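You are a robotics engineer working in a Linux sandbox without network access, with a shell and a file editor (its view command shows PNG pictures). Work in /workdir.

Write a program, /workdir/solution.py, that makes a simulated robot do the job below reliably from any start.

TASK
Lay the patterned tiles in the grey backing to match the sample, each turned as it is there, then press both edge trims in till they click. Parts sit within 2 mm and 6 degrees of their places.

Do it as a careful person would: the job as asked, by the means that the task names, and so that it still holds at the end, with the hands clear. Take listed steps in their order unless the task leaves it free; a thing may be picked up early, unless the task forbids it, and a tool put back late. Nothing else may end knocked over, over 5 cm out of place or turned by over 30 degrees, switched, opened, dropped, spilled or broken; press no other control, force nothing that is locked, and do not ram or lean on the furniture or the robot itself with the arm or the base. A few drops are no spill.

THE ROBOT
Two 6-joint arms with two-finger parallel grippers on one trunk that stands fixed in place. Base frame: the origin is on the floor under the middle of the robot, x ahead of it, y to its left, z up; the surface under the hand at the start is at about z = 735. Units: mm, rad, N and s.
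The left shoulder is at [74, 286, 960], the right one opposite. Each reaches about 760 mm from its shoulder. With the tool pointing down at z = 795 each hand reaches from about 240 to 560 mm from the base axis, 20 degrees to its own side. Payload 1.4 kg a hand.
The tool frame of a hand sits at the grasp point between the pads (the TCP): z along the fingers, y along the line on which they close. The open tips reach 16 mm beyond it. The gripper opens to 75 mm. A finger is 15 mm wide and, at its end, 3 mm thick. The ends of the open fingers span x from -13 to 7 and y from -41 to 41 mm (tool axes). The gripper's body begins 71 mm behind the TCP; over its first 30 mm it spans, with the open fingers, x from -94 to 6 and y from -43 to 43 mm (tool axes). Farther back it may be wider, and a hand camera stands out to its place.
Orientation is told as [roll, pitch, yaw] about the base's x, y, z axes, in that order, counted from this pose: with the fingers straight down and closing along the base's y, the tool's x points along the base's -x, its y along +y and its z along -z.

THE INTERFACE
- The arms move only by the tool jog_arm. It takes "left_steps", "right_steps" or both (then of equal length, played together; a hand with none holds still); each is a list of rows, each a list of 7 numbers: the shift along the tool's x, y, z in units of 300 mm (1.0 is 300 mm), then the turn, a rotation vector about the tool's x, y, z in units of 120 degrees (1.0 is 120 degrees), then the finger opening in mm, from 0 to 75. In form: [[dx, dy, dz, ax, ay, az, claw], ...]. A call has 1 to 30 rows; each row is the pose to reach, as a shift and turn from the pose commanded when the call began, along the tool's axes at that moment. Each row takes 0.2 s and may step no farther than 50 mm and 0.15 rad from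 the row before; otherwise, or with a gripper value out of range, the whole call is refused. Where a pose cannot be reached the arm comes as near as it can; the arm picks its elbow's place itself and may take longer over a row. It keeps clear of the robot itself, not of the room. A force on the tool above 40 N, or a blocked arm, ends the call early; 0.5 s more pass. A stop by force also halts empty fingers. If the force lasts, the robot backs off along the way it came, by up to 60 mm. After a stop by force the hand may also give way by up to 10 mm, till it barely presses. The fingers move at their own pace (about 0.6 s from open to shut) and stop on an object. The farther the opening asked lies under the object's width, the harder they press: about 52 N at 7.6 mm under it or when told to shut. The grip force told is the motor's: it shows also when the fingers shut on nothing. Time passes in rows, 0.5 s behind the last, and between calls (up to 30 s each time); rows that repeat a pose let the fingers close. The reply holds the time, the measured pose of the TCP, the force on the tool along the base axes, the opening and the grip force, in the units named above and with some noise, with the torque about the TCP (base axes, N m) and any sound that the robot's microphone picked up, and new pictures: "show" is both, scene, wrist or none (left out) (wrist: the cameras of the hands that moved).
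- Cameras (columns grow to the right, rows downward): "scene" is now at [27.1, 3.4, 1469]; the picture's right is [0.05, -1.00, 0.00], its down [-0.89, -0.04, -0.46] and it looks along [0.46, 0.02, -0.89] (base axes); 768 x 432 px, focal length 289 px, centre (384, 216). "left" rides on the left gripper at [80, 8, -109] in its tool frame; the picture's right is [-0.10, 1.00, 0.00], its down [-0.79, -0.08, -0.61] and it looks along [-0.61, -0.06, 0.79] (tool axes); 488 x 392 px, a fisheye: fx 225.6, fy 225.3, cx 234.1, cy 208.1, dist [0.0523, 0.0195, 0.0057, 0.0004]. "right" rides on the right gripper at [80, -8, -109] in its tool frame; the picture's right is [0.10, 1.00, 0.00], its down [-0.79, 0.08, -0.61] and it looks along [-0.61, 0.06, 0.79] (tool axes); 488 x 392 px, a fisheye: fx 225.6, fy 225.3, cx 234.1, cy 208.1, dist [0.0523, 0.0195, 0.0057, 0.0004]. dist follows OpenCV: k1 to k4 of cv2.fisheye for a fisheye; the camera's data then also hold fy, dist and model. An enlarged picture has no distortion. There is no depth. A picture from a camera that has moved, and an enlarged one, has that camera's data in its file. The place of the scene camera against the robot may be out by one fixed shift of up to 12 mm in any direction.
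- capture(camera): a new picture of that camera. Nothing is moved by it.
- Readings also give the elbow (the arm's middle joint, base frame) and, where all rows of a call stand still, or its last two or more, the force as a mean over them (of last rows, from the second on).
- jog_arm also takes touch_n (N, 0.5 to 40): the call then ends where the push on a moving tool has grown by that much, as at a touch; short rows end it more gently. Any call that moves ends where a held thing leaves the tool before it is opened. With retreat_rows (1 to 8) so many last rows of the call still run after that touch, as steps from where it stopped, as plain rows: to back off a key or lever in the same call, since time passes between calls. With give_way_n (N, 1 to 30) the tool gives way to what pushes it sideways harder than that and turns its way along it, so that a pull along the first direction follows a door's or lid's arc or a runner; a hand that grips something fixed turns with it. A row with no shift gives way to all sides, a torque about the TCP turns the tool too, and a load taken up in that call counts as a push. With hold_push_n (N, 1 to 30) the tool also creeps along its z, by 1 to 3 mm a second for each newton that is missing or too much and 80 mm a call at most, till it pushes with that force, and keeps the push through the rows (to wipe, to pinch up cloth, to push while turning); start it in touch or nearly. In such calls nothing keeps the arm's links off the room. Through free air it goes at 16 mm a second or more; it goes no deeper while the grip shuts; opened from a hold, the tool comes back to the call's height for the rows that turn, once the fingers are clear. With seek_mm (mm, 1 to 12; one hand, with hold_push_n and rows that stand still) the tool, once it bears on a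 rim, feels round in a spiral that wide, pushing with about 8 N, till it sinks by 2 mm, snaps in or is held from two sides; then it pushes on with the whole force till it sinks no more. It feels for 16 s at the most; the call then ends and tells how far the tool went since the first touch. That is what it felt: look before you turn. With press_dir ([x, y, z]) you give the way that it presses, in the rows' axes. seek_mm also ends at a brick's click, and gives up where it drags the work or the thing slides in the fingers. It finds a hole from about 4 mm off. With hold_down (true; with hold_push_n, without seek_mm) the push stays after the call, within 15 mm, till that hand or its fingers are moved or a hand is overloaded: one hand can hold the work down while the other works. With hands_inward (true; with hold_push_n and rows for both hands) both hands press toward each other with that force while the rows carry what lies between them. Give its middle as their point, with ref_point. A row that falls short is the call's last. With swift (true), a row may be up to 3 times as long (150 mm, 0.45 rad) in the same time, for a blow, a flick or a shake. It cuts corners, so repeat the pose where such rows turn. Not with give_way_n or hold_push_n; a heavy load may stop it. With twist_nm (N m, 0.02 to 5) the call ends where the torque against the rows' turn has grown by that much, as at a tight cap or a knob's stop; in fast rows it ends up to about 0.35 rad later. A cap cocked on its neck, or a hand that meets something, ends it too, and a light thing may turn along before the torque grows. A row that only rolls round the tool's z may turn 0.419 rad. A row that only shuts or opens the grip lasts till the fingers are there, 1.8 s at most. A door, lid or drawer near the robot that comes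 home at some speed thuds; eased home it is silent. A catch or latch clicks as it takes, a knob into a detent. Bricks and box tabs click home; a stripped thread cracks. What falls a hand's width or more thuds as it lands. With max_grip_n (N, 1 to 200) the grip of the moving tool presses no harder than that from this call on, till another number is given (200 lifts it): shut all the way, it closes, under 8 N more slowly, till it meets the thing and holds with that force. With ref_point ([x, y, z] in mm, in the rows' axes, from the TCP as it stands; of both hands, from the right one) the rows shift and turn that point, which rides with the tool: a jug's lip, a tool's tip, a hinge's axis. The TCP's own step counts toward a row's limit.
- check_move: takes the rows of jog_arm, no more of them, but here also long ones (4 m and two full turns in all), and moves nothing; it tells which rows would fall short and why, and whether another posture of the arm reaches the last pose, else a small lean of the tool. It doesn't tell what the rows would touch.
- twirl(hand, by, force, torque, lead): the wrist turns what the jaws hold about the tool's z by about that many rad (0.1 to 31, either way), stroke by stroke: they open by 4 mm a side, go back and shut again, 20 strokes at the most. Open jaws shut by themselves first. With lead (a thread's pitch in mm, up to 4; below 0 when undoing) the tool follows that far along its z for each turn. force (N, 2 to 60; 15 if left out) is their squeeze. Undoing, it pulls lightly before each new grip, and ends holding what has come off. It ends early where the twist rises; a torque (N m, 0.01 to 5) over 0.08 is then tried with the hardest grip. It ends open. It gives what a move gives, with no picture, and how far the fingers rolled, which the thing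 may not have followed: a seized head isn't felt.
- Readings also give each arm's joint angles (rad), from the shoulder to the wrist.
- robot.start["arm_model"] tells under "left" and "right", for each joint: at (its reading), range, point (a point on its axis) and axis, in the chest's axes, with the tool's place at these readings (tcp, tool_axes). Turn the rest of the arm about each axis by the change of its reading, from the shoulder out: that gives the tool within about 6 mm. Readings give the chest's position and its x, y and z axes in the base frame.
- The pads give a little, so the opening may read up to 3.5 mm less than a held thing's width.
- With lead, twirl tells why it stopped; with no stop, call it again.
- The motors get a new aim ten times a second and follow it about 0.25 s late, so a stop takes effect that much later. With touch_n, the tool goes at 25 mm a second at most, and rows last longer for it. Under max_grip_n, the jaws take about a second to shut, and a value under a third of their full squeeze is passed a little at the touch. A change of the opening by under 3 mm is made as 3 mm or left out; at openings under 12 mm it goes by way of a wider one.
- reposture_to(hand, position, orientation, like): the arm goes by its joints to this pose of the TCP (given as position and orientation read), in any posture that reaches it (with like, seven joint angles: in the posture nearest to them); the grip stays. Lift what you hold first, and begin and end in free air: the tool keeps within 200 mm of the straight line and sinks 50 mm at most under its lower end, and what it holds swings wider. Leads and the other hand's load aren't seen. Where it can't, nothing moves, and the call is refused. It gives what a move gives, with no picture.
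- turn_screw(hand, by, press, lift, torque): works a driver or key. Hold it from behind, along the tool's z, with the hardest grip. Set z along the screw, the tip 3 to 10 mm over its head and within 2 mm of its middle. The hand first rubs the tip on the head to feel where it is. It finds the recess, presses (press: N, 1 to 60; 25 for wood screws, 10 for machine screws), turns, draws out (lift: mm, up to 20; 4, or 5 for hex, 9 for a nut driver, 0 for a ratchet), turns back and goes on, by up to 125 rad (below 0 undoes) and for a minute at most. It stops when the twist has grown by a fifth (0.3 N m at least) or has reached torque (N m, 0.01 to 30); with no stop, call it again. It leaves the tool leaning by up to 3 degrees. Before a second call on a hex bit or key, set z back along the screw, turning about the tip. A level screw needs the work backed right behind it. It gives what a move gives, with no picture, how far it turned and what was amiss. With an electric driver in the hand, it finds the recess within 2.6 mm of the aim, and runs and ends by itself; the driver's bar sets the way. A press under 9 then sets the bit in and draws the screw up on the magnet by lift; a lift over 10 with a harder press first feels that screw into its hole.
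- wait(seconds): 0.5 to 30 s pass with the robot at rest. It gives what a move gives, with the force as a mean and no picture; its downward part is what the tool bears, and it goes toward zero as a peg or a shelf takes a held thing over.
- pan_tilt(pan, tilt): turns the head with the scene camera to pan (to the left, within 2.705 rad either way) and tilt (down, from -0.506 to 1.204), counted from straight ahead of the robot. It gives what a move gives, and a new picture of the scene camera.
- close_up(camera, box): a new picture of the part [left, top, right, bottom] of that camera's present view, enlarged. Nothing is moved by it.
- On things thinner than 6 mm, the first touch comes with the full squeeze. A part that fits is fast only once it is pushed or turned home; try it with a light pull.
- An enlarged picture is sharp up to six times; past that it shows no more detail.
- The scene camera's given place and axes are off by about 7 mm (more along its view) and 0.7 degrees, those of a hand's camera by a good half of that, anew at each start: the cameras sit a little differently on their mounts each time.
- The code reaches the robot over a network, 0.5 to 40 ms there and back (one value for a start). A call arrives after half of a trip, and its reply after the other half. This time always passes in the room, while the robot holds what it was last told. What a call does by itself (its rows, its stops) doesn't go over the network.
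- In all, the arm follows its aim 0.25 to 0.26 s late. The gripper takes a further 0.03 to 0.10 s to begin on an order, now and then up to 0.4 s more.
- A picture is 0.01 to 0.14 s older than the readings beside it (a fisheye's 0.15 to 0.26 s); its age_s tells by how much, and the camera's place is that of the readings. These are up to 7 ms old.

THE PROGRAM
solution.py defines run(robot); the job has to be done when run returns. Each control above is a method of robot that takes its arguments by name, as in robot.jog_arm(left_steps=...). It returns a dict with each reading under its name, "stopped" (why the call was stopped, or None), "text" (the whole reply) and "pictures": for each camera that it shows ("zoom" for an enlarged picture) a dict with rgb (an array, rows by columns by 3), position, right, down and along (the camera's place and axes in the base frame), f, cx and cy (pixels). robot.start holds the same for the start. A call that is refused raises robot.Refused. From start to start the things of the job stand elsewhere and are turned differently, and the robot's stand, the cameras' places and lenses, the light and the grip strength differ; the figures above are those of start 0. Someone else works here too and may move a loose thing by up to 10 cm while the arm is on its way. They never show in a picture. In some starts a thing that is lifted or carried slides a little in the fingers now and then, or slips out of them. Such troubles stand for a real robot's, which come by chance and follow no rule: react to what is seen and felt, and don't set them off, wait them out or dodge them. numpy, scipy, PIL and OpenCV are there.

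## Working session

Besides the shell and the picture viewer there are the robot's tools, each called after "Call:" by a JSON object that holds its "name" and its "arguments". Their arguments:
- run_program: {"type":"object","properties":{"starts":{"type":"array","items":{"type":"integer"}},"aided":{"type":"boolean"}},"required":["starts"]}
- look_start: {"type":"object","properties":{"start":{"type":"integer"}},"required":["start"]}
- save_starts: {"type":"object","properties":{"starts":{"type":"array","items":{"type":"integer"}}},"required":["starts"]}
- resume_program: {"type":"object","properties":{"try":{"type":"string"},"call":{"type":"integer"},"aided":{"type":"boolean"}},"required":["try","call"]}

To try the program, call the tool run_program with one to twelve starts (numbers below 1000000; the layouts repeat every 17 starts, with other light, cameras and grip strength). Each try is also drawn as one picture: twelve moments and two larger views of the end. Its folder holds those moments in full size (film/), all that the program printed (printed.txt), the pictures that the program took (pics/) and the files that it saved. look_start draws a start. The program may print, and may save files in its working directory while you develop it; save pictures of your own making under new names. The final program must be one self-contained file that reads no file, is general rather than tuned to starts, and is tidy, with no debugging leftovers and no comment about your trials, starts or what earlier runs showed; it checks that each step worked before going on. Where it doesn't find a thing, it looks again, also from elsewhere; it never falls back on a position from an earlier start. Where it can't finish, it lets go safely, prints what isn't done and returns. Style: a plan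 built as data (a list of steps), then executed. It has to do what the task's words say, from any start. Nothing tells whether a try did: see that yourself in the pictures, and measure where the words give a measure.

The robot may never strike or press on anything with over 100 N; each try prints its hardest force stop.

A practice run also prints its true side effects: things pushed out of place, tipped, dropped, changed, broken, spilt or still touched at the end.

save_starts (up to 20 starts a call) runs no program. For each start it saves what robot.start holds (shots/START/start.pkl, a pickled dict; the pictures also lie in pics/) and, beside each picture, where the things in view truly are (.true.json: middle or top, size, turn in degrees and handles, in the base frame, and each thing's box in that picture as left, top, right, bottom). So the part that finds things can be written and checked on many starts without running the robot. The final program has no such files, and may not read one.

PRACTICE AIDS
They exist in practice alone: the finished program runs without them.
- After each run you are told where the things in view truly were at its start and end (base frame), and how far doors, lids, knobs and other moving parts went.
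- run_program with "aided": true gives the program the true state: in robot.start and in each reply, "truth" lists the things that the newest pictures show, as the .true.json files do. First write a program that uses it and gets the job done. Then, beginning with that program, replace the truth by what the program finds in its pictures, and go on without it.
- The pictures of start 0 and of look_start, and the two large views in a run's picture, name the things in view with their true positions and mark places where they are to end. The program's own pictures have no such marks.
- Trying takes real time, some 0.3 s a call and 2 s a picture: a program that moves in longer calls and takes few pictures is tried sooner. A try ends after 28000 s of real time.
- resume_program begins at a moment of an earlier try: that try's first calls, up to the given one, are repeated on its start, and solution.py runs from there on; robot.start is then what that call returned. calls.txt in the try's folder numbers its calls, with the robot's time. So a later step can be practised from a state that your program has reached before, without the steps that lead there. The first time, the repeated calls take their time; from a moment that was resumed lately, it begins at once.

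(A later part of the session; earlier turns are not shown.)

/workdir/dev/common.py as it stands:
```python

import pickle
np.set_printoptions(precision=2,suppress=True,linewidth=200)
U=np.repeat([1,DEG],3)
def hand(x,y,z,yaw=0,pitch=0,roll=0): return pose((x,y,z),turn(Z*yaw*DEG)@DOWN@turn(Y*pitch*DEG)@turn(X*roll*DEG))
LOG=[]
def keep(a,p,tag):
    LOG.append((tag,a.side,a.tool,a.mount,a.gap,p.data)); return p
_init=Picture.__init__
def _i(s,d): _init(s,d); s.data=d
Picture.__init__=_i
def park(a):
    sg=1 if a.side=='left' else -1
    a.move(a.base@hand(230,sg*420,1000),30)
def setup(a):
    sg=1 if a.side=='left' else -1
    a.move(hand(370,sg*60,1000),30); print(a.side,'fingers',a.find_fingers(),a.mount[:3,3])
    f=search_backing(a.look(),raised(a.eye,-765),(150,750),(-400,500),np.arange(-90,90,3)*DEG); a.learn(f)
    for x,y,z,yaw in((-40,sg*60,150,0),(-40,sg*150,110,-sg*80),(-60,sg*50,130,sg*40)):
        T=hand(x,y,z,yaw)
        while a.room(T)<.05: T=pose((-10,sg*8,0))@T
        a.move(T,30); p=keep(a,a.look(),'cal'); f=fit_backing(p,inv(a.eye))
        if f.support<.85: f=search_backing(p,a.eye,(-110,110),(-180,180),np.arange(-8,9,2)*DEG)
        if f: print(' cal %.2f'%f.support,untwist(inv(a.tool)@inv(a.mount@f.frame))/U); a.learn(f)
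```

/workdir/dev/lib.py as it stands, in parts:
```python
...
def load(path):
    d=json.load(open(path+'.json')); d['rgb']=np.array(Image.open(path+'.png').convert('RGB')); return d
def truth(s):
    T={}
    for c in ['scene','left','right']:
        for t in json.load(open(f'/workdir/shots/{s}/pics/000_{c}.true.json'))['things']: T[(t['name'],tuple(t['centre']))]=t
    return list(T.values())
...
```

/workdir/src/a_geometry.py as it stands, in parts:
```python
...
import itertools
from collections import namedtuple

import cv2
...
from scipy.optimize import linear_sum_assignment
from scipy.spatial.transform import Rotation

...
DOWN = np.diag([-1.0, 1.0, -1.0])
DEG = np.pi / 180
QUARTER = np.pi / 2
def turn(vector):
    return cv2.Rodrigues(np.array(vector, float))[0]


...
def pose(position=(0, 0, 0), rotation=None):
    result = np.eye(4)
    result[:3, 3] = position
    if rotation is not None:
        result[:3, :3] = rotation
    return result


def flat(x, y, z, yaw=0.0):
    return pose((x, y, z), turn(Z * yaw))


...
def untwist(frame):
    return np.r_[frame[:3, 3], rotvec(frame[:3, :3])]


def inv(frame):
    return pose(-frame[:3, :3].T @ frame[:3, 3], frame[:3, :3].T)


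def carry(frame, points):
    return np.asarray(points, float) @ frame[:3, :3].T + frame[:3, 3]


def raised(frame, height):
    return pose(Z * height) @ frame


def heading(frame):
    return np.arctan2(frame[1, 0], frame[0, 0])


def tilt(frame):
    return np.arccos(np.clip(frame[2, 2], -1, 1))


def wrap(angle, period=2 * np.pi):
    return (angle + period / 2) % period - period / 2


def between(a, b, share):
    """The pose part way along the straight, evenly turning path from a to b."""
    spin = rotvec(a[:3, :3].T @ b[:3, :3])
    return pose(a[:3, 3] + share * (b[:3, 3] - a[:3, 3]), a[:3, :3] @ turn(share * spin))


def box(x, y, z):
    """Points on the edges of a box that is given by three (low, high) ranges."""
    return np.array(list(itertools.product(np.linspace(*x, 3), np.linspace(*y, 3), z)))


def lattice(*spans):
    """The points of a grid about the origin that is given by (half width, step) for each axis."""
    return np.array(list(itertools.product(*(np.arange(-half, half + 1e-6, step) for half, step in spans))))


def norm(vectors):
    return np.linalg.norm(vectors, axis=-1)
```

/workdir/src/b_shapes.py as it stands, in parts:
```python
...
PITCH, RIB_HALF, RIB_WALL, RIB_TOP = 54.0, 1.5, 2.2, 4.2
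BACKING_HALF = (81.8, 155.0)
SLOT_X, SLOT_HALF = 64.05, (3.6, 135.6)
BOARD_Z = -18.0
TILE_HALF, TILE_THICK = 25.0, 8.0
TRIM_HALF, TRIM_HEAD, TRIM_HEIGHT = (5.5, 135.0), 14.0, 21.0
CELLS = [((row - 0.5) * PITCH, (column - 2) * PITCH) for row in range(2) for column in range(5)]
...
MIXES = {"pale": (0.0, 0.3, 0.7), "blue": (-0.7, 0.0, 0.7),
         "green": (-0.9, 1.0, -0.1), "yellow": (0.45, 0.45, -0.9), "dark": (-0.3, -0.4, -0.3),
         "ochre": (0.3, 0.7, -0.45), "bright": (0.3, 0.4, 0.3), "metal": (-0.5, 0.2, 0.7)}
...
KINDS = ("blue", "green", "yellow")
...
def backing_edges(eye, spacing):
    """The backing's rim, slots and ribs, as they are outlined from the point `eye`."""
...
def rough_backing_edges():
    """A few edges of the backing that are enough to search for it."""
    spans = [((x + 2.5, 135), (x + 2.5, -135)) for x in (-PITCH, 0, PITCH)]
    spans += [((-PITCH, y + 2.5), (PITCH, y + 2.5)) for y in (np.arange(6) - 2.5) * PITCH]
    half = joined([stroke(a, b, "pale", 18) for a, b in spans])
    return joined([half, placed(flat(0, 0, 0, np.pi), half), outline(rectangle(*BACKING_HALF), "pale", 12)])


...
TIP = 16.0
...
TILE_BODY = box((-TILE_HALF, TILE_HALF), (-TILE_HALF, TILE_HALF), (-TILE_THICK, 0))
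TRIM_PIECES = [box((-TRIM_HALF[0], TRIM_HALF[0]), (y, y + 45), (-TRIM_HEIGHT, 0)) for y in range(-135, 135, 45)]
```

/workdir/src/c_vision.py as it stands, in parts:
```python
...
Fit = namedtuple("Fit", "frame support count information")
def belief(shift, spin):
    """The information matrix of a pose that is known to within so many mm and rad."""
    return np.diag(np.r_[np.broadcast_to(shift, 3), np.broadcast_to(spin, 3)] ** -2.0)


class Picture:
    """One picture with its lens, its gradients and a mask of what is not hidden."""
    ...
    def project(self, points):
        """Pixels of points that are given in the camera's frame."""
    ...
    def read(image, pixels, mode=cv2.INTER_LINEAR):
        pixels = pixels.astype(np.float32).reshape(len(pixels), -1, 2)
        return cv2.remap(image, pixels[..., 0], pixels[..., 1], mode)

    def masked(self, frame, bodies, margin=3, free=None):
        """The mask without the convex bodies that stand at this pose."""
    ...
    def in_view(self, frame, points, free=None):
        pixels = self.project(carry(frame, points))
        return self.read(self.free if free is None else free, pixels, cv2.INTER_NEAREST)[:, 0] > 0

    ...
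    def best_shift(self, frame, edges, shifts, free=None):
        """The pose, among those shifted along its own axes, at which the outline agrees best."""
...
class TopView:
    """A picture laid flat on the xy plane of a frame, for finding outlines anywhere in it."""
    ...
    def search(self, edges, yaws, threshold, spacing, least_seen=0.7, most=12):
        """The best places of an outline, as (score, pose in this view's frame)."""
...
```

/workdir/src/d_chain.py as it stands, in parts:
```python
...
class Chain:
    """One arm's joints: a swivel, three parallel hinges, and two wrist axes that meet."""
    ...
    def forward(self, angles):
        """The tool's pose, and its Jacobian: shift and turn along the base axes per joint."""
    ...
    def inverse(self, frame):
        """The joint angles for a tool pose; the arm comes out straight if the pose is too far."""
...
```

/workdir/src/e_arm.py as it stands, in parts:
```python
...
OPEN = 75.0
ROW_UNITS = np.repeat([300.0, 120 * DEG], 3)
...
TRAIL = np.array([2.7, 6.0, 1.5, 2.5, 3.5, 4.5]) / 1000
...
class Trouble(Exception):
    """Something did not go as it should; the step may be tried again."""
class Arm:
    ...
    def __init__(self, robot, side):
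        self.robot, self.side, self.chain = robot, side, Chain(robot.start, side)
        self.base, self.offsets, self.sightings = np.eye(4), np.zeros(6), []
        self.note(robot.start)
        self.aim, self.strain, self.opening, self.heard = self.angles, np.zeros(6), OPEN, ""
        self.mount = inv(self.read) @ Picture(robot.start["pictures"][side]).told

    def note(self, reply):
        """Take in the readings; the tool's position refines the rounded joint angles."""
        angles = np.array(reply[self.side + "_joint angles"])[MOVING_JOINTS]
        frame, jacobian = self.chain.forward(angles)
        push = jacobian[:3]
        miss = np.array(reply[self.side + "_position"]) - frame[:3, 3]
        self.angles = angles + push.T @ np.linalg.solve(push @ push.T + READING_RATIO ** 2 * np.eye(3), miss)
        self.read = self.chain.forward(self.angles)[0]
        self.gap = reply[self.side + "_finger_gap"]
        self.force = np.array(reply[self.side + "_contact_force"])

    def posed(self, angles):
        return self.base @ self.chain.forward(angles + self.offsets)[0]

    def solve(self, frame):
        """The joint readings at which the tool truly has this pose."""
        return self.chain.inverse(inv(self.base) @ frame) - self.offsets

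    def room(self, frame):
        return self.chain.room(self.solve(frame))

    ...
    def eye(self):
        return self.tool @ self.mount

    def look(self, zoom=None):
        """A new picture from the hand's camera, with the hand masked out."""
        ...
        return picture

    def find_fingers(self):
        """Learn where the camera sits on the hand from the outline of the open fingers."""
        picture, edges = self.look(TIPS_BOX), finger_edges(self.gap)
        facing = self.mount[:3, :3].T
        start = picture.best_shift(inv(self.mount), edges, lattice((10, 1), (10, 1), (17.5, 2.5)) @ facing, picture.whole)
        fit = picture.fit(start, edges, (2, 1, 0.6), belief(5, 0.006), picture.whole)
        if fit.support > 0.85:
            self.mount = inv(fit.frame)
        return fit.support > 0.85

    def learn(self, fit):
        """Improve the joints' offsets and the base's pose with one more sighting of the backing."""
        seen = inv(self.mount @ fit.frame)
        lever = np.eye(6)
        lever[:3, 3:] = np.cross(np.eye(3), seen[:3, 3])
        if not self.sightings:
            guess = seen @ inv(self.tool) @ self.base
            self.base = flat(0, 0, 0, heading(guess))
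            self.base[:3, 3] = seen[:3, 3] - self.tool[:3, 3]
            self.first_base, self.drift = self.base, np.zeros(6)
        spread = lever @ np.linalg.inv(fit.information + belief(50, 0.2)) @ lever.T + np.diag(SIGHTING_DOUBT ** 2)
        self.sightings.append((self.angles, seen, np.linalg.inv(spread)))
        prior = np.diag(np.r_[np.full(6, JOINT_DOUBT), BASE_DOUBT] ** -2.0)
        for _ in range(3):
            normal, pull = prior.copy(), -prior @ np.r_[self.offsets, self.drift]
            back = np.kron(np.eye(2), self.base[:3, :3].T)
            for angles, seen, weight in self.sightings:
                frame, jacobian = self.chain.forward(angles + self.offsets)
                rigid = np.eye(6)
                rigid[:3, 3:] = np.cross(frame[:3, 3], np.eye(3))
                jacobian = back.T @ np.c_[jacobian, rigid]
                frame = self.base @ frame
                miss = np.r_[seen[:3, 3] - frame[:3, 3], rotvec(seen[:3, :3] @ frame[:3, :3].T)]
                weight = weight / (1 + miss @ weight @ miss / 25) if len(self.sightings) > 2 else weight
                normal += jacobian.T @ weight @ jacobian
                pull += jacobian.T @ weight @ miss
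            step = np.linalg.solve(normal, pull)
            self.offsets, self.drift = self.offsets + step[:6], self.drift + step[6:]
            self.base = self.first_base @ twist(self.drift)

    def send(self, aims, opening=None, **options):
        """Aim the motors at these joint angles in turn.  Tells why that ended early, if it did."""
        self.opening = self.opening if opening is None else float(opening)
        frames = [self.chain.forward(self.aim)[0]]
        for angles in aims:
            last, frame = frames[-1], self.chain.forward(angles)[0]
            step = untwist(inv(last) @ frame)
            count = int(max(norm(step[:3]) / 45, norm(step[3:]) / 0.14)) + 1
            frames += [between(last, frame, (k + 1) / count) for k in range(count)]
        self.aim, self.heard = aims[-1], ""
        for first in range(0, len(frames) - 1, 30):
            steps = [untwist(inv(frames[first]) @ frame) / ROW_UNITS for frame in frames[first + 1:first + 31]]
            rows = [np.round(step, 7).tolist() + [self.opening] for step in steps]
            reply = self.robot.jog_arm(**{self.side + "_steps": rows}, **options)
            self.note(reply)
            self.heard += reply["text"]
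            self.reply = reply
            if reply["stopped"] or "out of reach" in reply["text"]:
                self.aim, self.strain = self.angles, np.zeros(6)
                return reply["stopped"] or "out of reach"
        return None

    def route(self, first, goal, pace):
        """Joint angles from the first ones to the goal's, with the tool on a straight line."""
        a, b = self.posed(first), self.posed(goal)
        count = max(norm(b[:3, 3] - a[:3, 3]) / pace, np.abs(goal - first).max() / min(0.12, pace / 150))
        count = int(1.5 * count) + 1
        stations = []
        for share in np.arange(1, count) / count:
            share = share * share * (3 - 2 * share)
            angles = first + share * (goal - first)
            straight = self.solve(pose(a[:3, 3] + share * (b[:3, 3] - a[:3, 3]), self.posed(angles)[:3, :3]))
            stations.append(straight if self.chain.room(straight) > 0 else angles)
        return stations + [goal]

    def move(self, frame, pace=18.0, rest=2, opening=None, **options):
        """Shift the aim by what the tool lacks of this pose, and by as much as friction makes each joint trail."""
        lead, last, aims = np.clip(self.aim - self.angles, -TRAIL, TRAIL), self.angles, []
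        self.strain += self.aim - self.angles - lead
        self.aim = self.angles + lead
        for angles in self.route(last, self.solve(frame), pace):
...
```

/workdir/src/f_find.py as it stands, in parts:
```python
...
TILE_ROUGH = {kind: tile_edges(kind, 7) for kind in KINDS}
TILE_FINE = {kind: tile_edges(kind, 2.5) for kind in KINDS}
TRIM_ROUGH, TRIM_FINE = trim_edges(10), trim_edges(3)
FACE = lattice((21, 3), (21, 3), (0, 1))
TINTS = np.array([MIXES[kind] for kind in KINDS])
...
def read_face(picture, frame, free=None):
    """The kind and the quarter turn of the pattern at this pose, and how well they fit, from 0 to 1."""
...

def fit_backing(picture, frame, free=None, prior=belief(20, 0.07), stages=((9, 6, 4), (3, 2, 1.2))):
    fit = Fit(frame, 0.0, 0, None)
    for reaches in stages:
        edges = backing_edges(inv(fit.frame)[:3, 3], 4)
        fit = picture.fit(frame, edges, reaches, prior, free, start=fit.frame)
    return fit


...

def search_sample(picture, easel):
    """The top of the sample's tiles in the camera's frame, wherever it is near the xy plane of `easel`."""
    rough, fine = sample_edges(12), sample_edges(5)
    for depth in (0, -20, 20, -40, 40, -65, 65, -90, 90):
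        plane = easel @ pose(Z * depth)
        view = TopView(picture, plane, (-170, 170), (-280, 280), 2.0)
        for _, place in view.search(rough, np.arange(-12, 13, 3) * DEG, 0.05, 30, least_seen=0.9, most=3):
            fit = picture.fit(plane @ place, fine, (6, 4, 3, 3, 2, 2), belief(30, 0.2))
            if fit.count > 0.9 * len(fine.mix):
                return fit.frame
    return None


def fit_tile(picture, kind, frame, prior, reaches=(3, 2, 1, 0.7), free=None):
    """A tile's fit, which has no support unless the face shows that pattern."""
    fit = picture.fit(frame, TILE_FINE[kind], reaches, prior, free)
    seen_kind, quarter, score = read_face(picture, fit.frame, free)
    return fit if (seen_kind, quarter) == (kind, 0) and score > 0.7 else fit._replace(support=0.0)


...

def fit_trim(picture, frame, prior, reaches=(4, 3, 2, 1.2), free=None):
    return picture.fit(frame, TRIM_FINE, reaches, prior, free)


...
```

View /tmp/m.png

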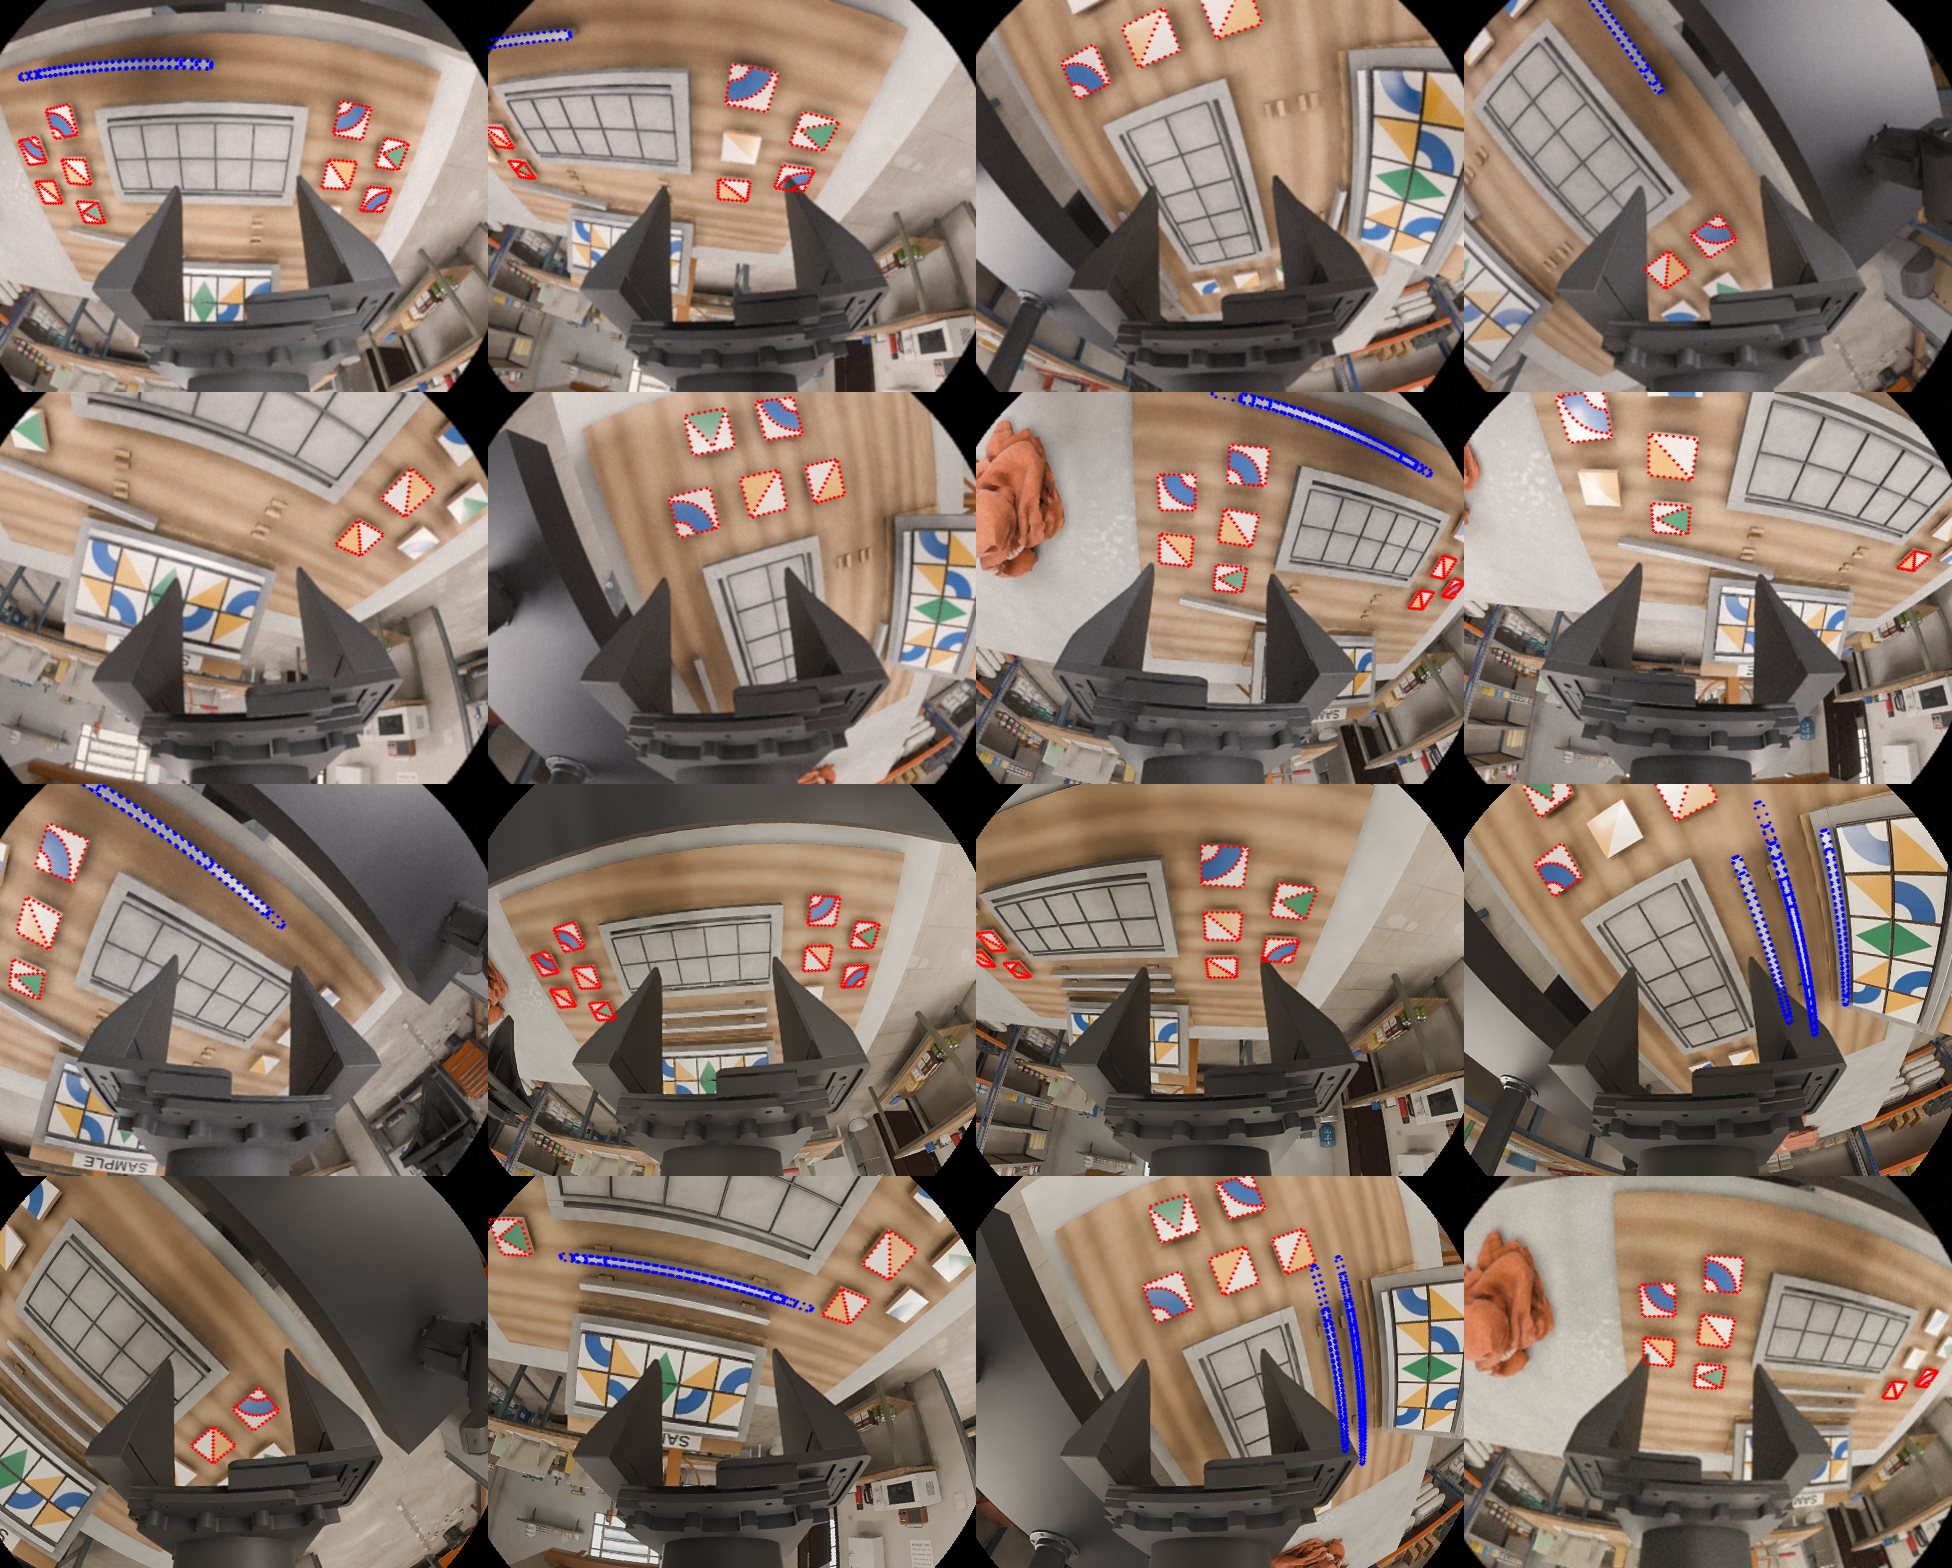

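```bash
cd /workdir; cat > dev/p1.py <<'E'
exec(open('/workdir/dev/lib.py').read()); exec(open('/workdir/dev/common.py').read())
from scipy.sparse.csgraph import dijkstra
W=[('blue',3),('yellow',1),('green',1),('yellow',2),('blue',2),('yellow',3),('blue',1),('green',3),('blue',0),('yellow',0)]
def G(k,p): return flat(0,0,-4,k*QUARTER)@hand(0,0,0,0,p)@pose((-1.5+5.4*np.sign(p),0,-16))
for PS in((0,-10,-20,10),(0,-10,-20,-30,10)):
 OPT=[(n,k,p) for n in('left','right') for k in range(4) for p in PS]
 for s in(0,1,2,3,5,7,8,9,10):
    st=pickle.load(open(f'shots/{s}/start.pkl','rb')); C={n:Chain(st,n) for n in('left','right')}
    TT=truth(s); b=np.array([t for t in TT if 'backing' in t['name']][0]['centre'])*[1,1,0]+[0,0,765]
    T0=truth(11); tiles=[(t['name'].split()[0],flat(*(np.array(t['centre'])-[365,25,761]),(t['yaw']+90*('blue' in t['name']))*DEG)) for t in T0 if 'patterned' in t['name']]
    cells=[flat(x,y,12,q*QUARTER) for (x,y),(k,q) in zip(CELLS,W)]
    spots=[flat(-130,y,-10,q*QUARTER) for y in(-140,-70,0,70,140) for q in range(4) if b[0]-130>250]
    S=[T for k,T in tiles]+cells+spots; t0=time.time()
    def cost(T,n,k,p):
        r=min(C[n].room(C[n].inverse(pose(b+Z*h)@T@G(k,p))) for h in(0,30)); return np.inf if r<.06 else .004*abs(p)+2*max(0,.15-r)
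    c=np.array([[cost(T,*o) for o in OPT] for T in S]); tot=c[:,None]+c[None]; hop=tot.min(2)+1; hop[:,:10]=np.inf; hop[10:20]=np.inf
    D,P=dijkstra(hop,indices=range(10),return_predecessors=True); M=np.minimum(D[:,10:20],50)+100*np.array([[k!=w[0] for w in W] for k,T in tiles]); r,cc=linear_sum_assignment(M); o=[]
    for i,j in zip(r,cc):
        path=[10+j]
        while P[i,path[0]]>=0: path.insert(0,P[i,path[0]])
        o.append('%d:'%j+('FAIL%s'%(tiles[i][1][:2,3],) if len(path)<2 else '+'.join('%s%d'%(OPT[tot[u,v].argmin()][0][0],OPT[tot[u,v].argmin()][2]) for u,v in zip(path,path[1:]))))
    print(s,b[:2],'%.1fs'%(time.time()-t0),' '.join(sorted(o)))
E
python3 dev/p1.py
```

```text
0 [415.  25.] 0.4s 0:r0 1:r0 2:r0 3:l0 4:l0 5:r0 6:r0 7:l-10 8:l0 9:l0
1 [365.  75.] 0.2s 0:r0 1:r0 2:r0 3:l0 4:l0 5:r0 6:l0 7:l0 8:l0 9:l0
2 [415. 125.] 0.4s 0:r0 1:r-20 2:l0 3:l0 4:l0 5:r-20 6:l-10 7:r0+l0 8:l0 9:l0
3 [465. 125.] 0.4s 0:r-10 1:r-20 2:l0 3:l0 4:l0 5:r-20 6:l-20 7:FAIL[ 110. -225.] 8:l0 9:l-20
5 [465.  25.] 0.4s 0:r0 1:r0 2:r-20+l0 3:l0 4:l0 5:r0 6:r-20 7:l-20 8:l-10 9:l-20
7 [415. -25.] 0.5s 0:r0 1:r0 2:l0 3:l0 4:l0 5:r0 6:r0 7:r-10 8:l0 9:l0
8 [365.  25.] 0.2s 0:r0 1:r0 2:r0 3:l0 4:l0 5:r0 6:r0 7:l0 8:l0 9:l0
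9 [365. 125.] 0.2s 0:r0 1:r0 2:r-20 3:l0 4:l0 5:r0 6:l0 7:l0 8:l0 9:l0
10 [315. 125.] 0.2s 0:r0 1:r0 2:l0 3:l0 4:l0 5:r0 6:l0 7:r-20 8:l0 9:l0
0 [415.  25.] 0.5s 0:r0 1:r0 2:r0 3:l0 4:l0 5:r0 6:r0 7:l-10 8:l0 9:l0
1 [365.  75.] 0.3s 0:r0 1:r0 2:r0 3:l0 4:l0 5:r0 6:l0 7:l0 8:l0 9:l0
2 [415. 125.] 0.6s 0:r0 1:r-20 2:r-30 3:l0 4:l0 5:r-20 6:l-10 7:l0 8:l0 9:l0
3 [465. 125.] 0.6s 0:r-10 1:r-30 2:l0 3:l0 4:l0 5:r-30 6:l-20 7:r-30+l0 8:l0 9:l-20
5 [465.  25.] 0.6s 0:r0 1:r0 2:l0 3:l0 4:l0 5:r0 6:r-20 7:r-30 8:l-10 9:l-20
7 [415. -25.] 0.6s 0:r0 1:r0 2:l0 3:l0 4:l0 5:r0 6:r0 7:r-10 8:l0 9:l0
8 [365.  25.] 0.3s 0:r0 1:r0 2:r0 3:l0 4:l0 5:r0 6:r0 7:l0 8:l0 9:l0
9 [365. 125.] 0.3s 0:r0 1:r0 2:r-20 3:l0 4:l0 5:r0 6:l0 7:l0 8:l0 9:l0
10 [315. 125.] 0.3s 0:r0 1:r0 2:l0 3:l0 4:l0 5:r0 6:l0 7:r-20 8:l0 9:l0
```

```bash
cd /workdir; python3 - <<'E'
s=open('src/a_geometry.py').read()
s=s.replace('''from collections import namedtuple
''','''from collections import Counter, namedtuple
from dataclasses import dataclass
''').replace('''from scipy.spatial''','''from scipy.sparse.csgraph import dijkstra
from scipy.spatial''')
s=s.replace('''def heading(frame):''','''def spun(frame, quarters):
    return frame @ flat(0, 0, 0, quarters * QUARTER)


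def heading(frame):''')
open('src/a_geometry.py','w').write(s)

s=open('src/f_find.py').read()
a=s.index('def fit_backing('); b=s.index('def search_sample(')
s=s[:a]+'''def fit_backing(picture, frame, cover, free=None):
    """The backing's fit; `cover` lists the bodies that lie in it."""
    fit = Fit(frame, 0.0, 0, None)
    for reaches in ((9, 6, 4), (3, 2, 1.2)):
        edges = backing_edges(inv(fit.frame)[:3, 3], 4)
        fit = picture.fit(frame, edges, reaches, belief(20, 0.07), picture.masked(fit.frame, cover, 2, free), fit.frame)
    return fit


def search_backing(picture, eye, x_range, y_range, yaws, cover):
    """The backing in the camera's frame, wherever it lies near the xy plane of the frame that `eye` is in."""
    best, edges = None, rough_backing_edges()
    for lean in ((0, 0, 0), (4, 0, 0), (-4, 0, 0), (0, 4, 0), (0, -4, 0)):
        plane = inv(pose(eye[:3, 3], turn(np.array(lean) * DEG) @ eye[:3, :3]))
        view = TopView(picture, plane, x_range, y_range, 2.5)
        for _, place in view.search(edges, yaws, 0.05, 30, least_seen=0.5, most=3):
            fit = fit_backing(picture, plane @ place, cover)
            if best is None or fit.count * fit.support > best.count * best.support:
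                best = fit
        if best and best.support > 0.85:
            break
    return best if best and best.support > 0.7 and best.count > (200 if cover else 300) else None


'''+s[b:]
a=s.index('def fit_tile('); b=s.index('def fit_trim(')
s=s[:a]+'''def fit_tile(picture, kind, frame, reaches, free=None):
    return picture.fit(frame, TILE_FINE[kind], reaches, belief(12, 0.1), free)


def shows(picture, kind, frame):
    """Whether the tile at this pose has this pattern, turned this way."""
    seen_kind, quarter, score = read_face(picture, frame)
    return (seen_kind, quarter) == (kind, 0) and score > 0.7


def search_tiles(picture, plane, x_range, y_range, free=None):
    """The tiles that lie near the xy plane of `plane`, as (kind, pose in the camera's frame)."""
    view, found = TopView(picture, plane, x_range, y_range, 2.0, free), []
    for kind in KINDS:
        for _, place in view.search(TILE_ROUGH[kind], np.arange(0, 360, 6) * DEG, 0.25, 20, least_seen=0.6, most=20):
            fit = fit_tile(picture, kind, plane @ place, (5, 3, 2, 1), free)
            if fit.support > 0.75 and fit.count > 0.45 * len(TILE_FINE[kind].mix) and shows(picture, kind, fit.frame):
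                found.append((fit.support, kind, fit.frame))
    kept = []
    for _, kind, frame in sorted(found, key=lambda item: -item[0]):
        if all(norm(np.cross(frame[:3, 3], other[:3, 3])) > 25 * norm(frame[:3, 3]) for _, other in kept):
            kept.append((kind, frame))
    return kept


'''+s[b:]
a=s.index('def fit_trim(')
s=s[:a]+'''def fit_trim(picture, frame, spread, prior, free=None):
    """A trim's fit, looked for within `spread` across and along it."""
    shifts = lattice((spread[0], 1), (spread[1], 1), (0, 1))
    return picture.fit(picture.best_shift(frame, TRIM_FINE, shifts, free), TRIM_FINE, (3, 2, 1.2), prior, free)


def stands_out(picture, frame, free=None):
    """Whether a trim at this pose looks more like metal than what is beside it, along most of its length."""
    middle = lattice((0, 1), (130, 5), (0, 1))
    rows = [middle + offset for offset in ((0, 0, 0), (-22, 0, -TRIM_HEIGHT), (22, 0, -TRIM_HEIGHT))]
    shades = [picture.read(picture.rgb, picture.project(carry(frame, row)))[:, 0] for row in rows]
    own, *beside = [(shade @ MIXES["blue"]) / (shade.mean(axis=1) + 1) for shade in shades]
    seen = picture.in_view(frame, middle, free)
    return np.sum(seen & (own > np.maximum(*beside) + 0.05)) > 0.7 * seen.sum()


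def same_line(a, b):
    """Whether two poses are those of one trim."""
    offsets = carry(inv(a) @ b, [Y * -60, Y * 60])
    return np.abs(offsets[:, 0]).max() < 18 and abs(offsets[:, 1].mean()) < 250


def search_trims(picture, plane, x_range, y_range, free=None):
    """The trims that stand with their tops near the xy plane of `plane`, as poses in the camera's frame."""
    view, found = TopView(picture, plane, x_range, y_range, 2.0, free), []
    for _, place in view.search(TRIM_ROUGH, np.arange(0, 180, 1.5) * DEG, 0.75, 20, least_seen=0.6, most=30):
        if not any(same_line(other, plane @ place) for other in found):
            fit = fit_trim(picture, plane @ place, (2, 24), STANDING_TRIM, free)
            if fit.support > 0.55 and stands_out(picture, fit.frame, free):
                found.append(fit.frame)
    return found
'''
s=s.replace('''FACE = lattice''','''STANDING_TRIM = belief((8, 8, 0.5), (0.002, 0.002, 0.05))
HELD_TRIM = belief((0.5, 5, 0.3), 0.002)
FACE = lattice''')
open('src/f_find.py','w').write(s)

s=open('src/e_arm.py').read()
a=s.index('    def send(')
s=s[:a]+'''    def send(self, aims, opening=None, **options):
        """Aim the motors at these joint angles in turn."""
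        self.opening = self.opening if opening is None else float(opening)
        frames = [self.chain.forward(self.aim)[0]]
        for angles in aims:
            last, frame = frames[-1], self.chain.forward(angles)[0]
            step = untwist(inv(last) @ frame)
            count = int(max(norm(step[:3]) / 45, norm(step[3:]) / 0.14)) + 1
            frames += [between(last, frame, (k + 1) / count) for k in range(count)]
        self.aim = aims[-1]
        for first in range(0, len(frames) - 1, 30):
            steps = [untwist(inv(frames[first]) @ frame) / ROW_UNITS for frame in frames[first + 1:first + 31]]
            rows = [np.round(step, 7).tolist() + [self.opening] for step in steps]
            reply = self.robot.jog_arm(**{self.side + "_steps": rows}, **options)
            self.note(reply)
            self.clicks += any(line.startswith("heard") and ("snap" in line or "click" in line)
                               for line in reply["text"].splitlines())
            if reply["stopped"] or "out of reach" in reply["text"]:
                self.aim, self.strain = self.angles, np.zeros(6)
                raise Trouble(f"the {self.side} arm stopped: {reply['stopped'] or 'out of reach'}")

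    def within_reach(self, frame):
        """The pose, drawn in level toward the shoulder as far as it has to be; None if that does not help."""
        inward = (carry(self.base, self.chain.points[0]) - frame[:3, 3]) * (1, 1, 0)
        for distance in range(0, 200, 4):
            nearer = pose(inward * distance / norm(inward)) @ frame
            if self.room(nearer) > 0.03:
                return nearer
        return None

    def route(self, first, goal, pace):
        """Joint angles from the first ones to the goal's, with the tool on a straight line where it can be."""
        a, b = self.posed(first), self.posed(goal)
        count = max(norm(b[:3, 3] - a[:3, 3]) / pace, np.abs(goal - first).max() / min(0.13, pace / 150))
        count = int(1.3 * count) + 1
        stations = []
        for share in np.arange(1, count) / count:
            share = share * share * (3 - 2 * share)
            angles = first + share * (goal - first)
            frame = pose(a[:3, 3] + share * (b[:3, 3] - a[:3, 3]), self.posed(angles)[:3, :3])
            frame = frame if self.room(frame) > 0 else self.within_reach(frame)
            stations.append(angles if frame is None else self.solve(frame))
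        return stations + [goal]

    def edge(self, *frames, pace=4.0, rest=1, opening=None):
        """Shift the aim by what the tool lacks of these poses, and by as much as friction makes each joint trail."""
        goals = [self.solve(frame) for frame in frames]
        if min(map(self.chain.room, goals)) < -0.03:
            raise Trouble(f"the {self.side} arm does not reach that far")
        lead, last, aims = np.clip(self.aim - self.angles, -TRAIL, TRAIL), self.angles, []
        self.strain += self.aim - self.angles - lead
        self.aim = self.angles + lead
        for goal in goals:
            for angles in self.route(last, goal, pace):
                lead, last = np.clip(lead + 3 * (angles - last), -TRAIL, TRAIL), angles
                aims.append(angles + lead)
        self.send(aims + aims[-1:] * rest, opening)

    def move(self, *frames, pace=24.0, opening=None):
        """Go through free air, where nothing but friction and weight keeps the tool from its aim."""
        self.edge(*frames, pace=pace, rest=2, opening=opening)
        self.aim, self.strain = self.angles + np.clip(self.aim - self.angles, -TRAIL, TRAIL), np.zeros(6)

    @property
    def lead(self):
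        """How far the aim has run ahead of a tool that is held back."""
        return (self.posed(self.aim + self.strain) - self.tool)[:3, 3]

    def settle(self, frame, slack):
        """Work against the joints' friction till the readings put the tool at this pose."""
        for attempt in range(6):
            miss = untwist(inv(self.tool) @ frame)
            if max(np.abs(miss[:3]).max(), 60 * norm(miss[3:])) < slack * (1 + attempt / 5):
                return
            self.edge(between(self.tool, frame, 0.85 if attempt else 1), pace=5)
            if norm(self.lead) > 14:
                raise Trouble(f"something holds the {self.side} hand back")

    def bear(self, frame, pace=6.0, rest=1, **options):
        """Aim at a pose that may lie beyond what the tool touches; the soft joints then press."""
        self.aim, self.strain = self.aim + self.strain, np.zeros(6)
        aims = self.route(self.aim, self.solve(frame), pace)
        self.send(aims + aims[-1:] * rest, **options)

    def relax(self):
        self.bear(self.tool, pace=10)

    def grip(self, opening, squeeze=200):
        """Work the fingers, with the aim where the tool is, so that the arm does not creep."""
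        if norm(self.lead) > 5:
            self.relax()
        self.bear(self.tool, rest=3, opening=opening, max_grip_n=squeeze)
'''
s=s.replace('''        self.aim, self.strain, self.opening, self.heard = self.angles, np.zeros(6), OPEN, ""
        self.mount = inv(self.read) @ Picture(robot.start["pictures"][side]).told
''','''        self.aim, self.strain, self.opening, self.clicks = self.angles, np.zeros(6), OPEN, 0
        self.lens = Picture(robot.start["pictures"][side])
        self.mount = inv(self.chain.forward(self.angles)[0]) @ self.lens.told
''').replace('''        self.read = self.chain.forward(self.angles)[0]
''','')
s=s.replace('''    def find_fingers(self):''','''    def look_at(self, point, radius):
        """An enlarged picture of what is within `radius` of a point."""
        point = carry(inv(self.eye), point)
        size = np.array(self.lens.free.shape[::-1])
        half = np.clip(self.lens.focal[0] * radius / norm(point), 40, 150)
        centre = np.clip(self.lens.project(point), half + 1, size - half - 1)
        return self.look(np.round(np.r_[centre - half, centre + half]).astype(int).tolist())

    def find_fingers(self):''')
s=s.replace('''    def learn(self, fit):
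        """Improve the joints' offsets and the base's pose with one more sighting of the backing."""
        seen = inv(self.mount @ fit.frame)
        lever = np.eye(6)
        lever[:3, 3:] = np.cross(np.eye(3), seen[:3, 3])
''','''    def learn(self, fit, kit):
        """Improve the joints' offsets and the base's pose with one more sighting of the backing at `kit`."""
        seen = inv(self.mount @ fit.frame)
        lever = np.eye(6)
        lever[:3, 3:] = np.cross(np.eye(3), seen[:3, 3])
        lever, seen = np.kron(np.eye(2), kit[:3, :3]) @ lever, kit @ seen
''').replace("            self.first_base, self.drift = self.base, np.zeros(6)\n","            self.first_base = self.base\n")
s=s.replace("self.base, self.offsets, self.sightings = np.eye(4), np.zeros(6), []","self.base, self.first_base, self.drift = np.eye(4), np.eye(4), np.zeros(6)\n        self.offsets, self.sightings = np.zeros(6), []")
open('src/e_arm.py','w').write(s)
E
python3 - <<'E'
import numpy as np
v=np.array([1.,2,3]); w=np.array([.3,-.2,.5])
print(np.cross(np.eye(3),v)@w, np.cross(v,w), -np.cross(v,np.eye(3))@w)
E
cat > src/g_scene.py <<'E'


# ---------------------------------------------------------------- what is known of the scene

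SLOTS = (-SLOT_X, SLOT_X)
TRIM_RESTING, TRIM_HOME = 15.5, 14.0
BACKING_BODY = box((-BACKING_HALF[0], BACKING_HALF[0]), (-BACKING_HALF[1], BACKING_HALF[1]), (BOARD_Z, RIB_TOP))
SAMPLE_PIECES = [box((-95, 125), (y, y + 80), (-30, 8)) for y in range(-160, 160, 80)]


@dataclass(eq=False)
class Part:
    """A tile of some colour or a trim, with the pose of its top."""
    kind: str
    frame: np.ndarray

    @property
    def half(self):
        return TRIM_HALF if self.kind == "trim" else (TILE_HALF, TILE_HALF)

    @property
    def bodies(self):
        return TRIM_PIECES if self.kind == "trim" else [TILE_BODY]


class Scene:
    """The parts and their places.  Poses are in the frame that the backing had when it was first seen."""

    def __init__(self):
        self.kit, self.sample, self.wanted = np.eye(4), None, []
        self.loose, self.laid, self.slotted = [], set(), set()
        self.spots = [flat(-130, y, BOARD_Z + TILE_THICK) for y in range(-140, 141, 70)]

    def seat(self, cell):
        """Where a cell's tile belongs, in the backing's frame."""
        return spun(flat(*CELLS[cell], TILE_THICK), self.wanted[cell][1])

    def fitted(self):
        """The parts that lie in the backing, in its frame."""
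        return ([Part(self.wanted[cell][0], self.seat(cell)) for cell in self.laid]
                + [Part("trim", flat(SLOTS[slot], 0, TRIM_RESTING)) for slot in self.slotted])

    def cover(self):
        return [carry(part.frame, body) for part in self.fitted() for body in part.bodies]

    def missing(self):
        """How many parts of each kind are still needed but not found."""
        needed = [kind for cell, (kind, _) in enumerate(self.wanted) if cell not in self.laid]
        needed += ["trim"] * (len(SLOTS) - len(self.slotted))
        return Counter(needed) - Counter(part.kind for part in self.loose)

    def on_backing(self, frame, margin=0):
        return np.all(np.abs(carry(inv(self.kit), frame[:3, 3])[:2]) < np.add(BACKING_HALF, margin))

    def note(self, part):
        """Take in a sighted part, in place of what was known to be there."""
        def same(frame, kind):
            if "trim" in (kind, part.kind):
                return kind == part.kind and same_line(frame, part.frame)
            return norm((frame - part.frame)[:2, 3]) < 25

        for other in self.fitted():
            turned = wrap(heading(self.kit @ other.frame) - heading(part.frame))
            if same(self.kit @ other.frame, other.kind) and other.kind == part.kind and abs(np.sin(turned / 2)) < 0.1:
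                return
        self.loose = [other for other in self.loose if not same(other.frame, other.kind)] + [part]

    def sunk(self, points, but=None):
        """How deep the deepest of the points lies under the top of a known thing."""
        tops = [(part.frame, part.half) for part in self.loose if part is not but]
        tops += [(self.kit @ part.frame, part.half) for part in self.fitted()] + [(self.kit, BACKING_HALF)]
        depth = -np.inf
        for frame, half in tops:
            local = carry(inv(frame), points)
            over = np.all(np.abs(local[:, :2]) < np.add(half, 1), axis=1)
            depth = max(depth, -local[over, 2].min(initial=np.inf))
        return depth

    def free_spots(self):
        """Places on the board where a tile can be set down for a new grip."""
        room = lattice((42, 7), (42, 7), (0, 1)) - Z * TILE_THICK
        return [spot for spot in self.spots if self.sunk(carry(spot, room)) < 0]

    def near_sample(self, points):
        local = carry(inv(self.sample), points)
        return np.any((np.abs(local[:, 0] - 15) < 115) & (np.abs(local[:, 1]) < 170) & (local[:, 2] < 14))


# ---------------------------------------------------------------- choosing grips

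SIDES = {"left": 1, "right": -1}
LEANS = np.array([0, -10, -20, -30, -40, 10, 20]) * DEG
TILE_DEPTH, TRIM_DEPTH = 4.0, 7.0
TILE_OPENING, TRIM_OPENING = 63.0, 27.0
TRIM_TIP, TRIM_ROLL = 4 * DEG, 12 * DEG
FINGER_ENDS = box((-3.9, 7), (0, 2.7), (TIP,))
HAND_POINTS = np.r_[box((-94, 6), (-43, 43), (-71, -130)), box((70, 105), (-25, 25), (-95, -135))]

# The arm that takes a part, and the tool's pose in the part's frame.
Grip = namedtuple("Grip", "side frame")


def hand(x, y, z, yaw=0.0, pitch=0.0):
    """The tool's pose with the fingers' lowest point at this place; a pitch below 0 lowers the camera."""
    lowest = pose((5.4 * np.sign(pitch) - 1.5, 0, -TIP))
    return pose((x, y, z), turn(Z * yaw) @ DOWN @ turn(Y * pitch)) @ lowest


def finger_ends(tool, opening):
    return carry(tool, np.concatenate([(FINGER_ENDS + Y * opening / 2) * (1, side, 1) for side in (1, -1)]))


def square_grips(depth):
    return [Grip(side, hand(0, 0, -depth, quarter * QUARTER, pitch))
            for side in SIDES for quarter in range(4) for pitch in LEANS]


def away(frame):
    """1 if the frame's x points away from the robot, else -1."""
    return 1 if frame[0, 0] > 0 else -1


def entering(slot, x, y, z, share=1.0):
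    """A trim's pose with one lower corner of its tongue at this place in the slot, tipped toward that corner.

    x counts from the middle of the slot, away from the robot; y runs toward the end that the camera sees.
    """
    lean = turn(-X * TRIM_TIP * share) @ turn(-Y * TRIM_ROLL * share * away(slot))
    return slot @ pose((x * away(slot), y, z), lean) @ pose((TONGUE_HALF * away(slot), -TRIM_HALF[1], TRIM_HEIGHT))


class Planner:
    """Chooses the arm and the grip for each move, by what the arms reach with the least lean."""

    def __init__(self, arms, scene):
        self.arms, self.scene, self.tried = arms, scene, Counter()

    def effort(self, side, tool, lifts=(0, 30)):
        arm = self.arms[side]
        room = arm.room(raised(tool, lifts[0]))
        room = min(room, arm.room(raised(tool, lifts[1]))) if room > 0.05 else room
        if room < 0.05 or self.scene.near_sample(carry(tool, HAND_POINTS)):
            return np.inf
        return 1.3 * (np.pi - tilt(tool)) ** 2 + 2 * max(0.0, 0.15 - room)

    def crowding(self, part, tool, opening):
        depth = self.scene.sunk(finger_ends(tool, opening), but=part)
        return max(0.0, depth + 1) / 2

    def cheapest(self, topic, costs):
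        """The index of the least cost; what was tried before in this step costs more."""
        costs = [cost + 0.5 * self.tried[topic, index] for index, cost in enumerate(costs)]
        if not np.isfinite(min(costs, default=np.inf)):
            raise Trouble(f"no arm can reach to {topic}")
        index = int(np.argmin(costs))
        self.tried[topic, index] += 1
        return index

    def touch(self, frame, lifts=(0, 30), prefer=None):
        """A grip that puts the fingertips on the middle of a top."""
        grips = square_grips(0)
        costs = [self.effort(side, frame @ grip, lifts) + 0.1 * (side != prefer) for side, grip in grips]
        return grips[self.cheapest("touch a part", costs)]

    def tile_move(self, cell):
        """The first move on the way of a tile to this cell: the tile, the grip, and a spot if it has to stop over."""
        scene, grips = self.scene, square_grips(TILE_DEPTH)
        tiles = [part for part in scene.loose if part.kind != "trim"]
        cells = [other for other in range(len(CELLS)) if other not in scene.laid]
        places = [tile.frame for tile in tiles] + [scene.kit @ scene.seat(other) for other in cells]
        first_spot = len(places)
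        places += [spun(spot, quarter) for spot in scene.free_spots() for quarter in range(4)]
        efforts = np.array([[self.effort(side, place @ grip) for side, grip in grips] for place in places])
        for row, tile in zip(efforts, tiles):
            row += [self.crowding(tile, tile.frame @ grip, TILE_OPENING) for _, grip in grips]
        moves = (efforts[:, None] + efforts).min(axis=2) + 1
        moves[:, :len(tiles)] = moves[len(tiles):first_spot] = np.inf
        ways, before = dijkstra(moves, indices=range(len(tiles)), return_predecessors=True)
        costs = np.minimum(ways[:, len(tiles):first_spot], 100)
        costs[[tile.kind for tile in tiles] != np.array([[scene.wanted[other][0]] for other in cells]).T.T.T] = 1e4 if False else costs
        return None
E
```

```text
[ 1.6  0.4 -0.8] [ 1.6  0.4 -0.8] [ 1.6  0.4 -0.8]
```

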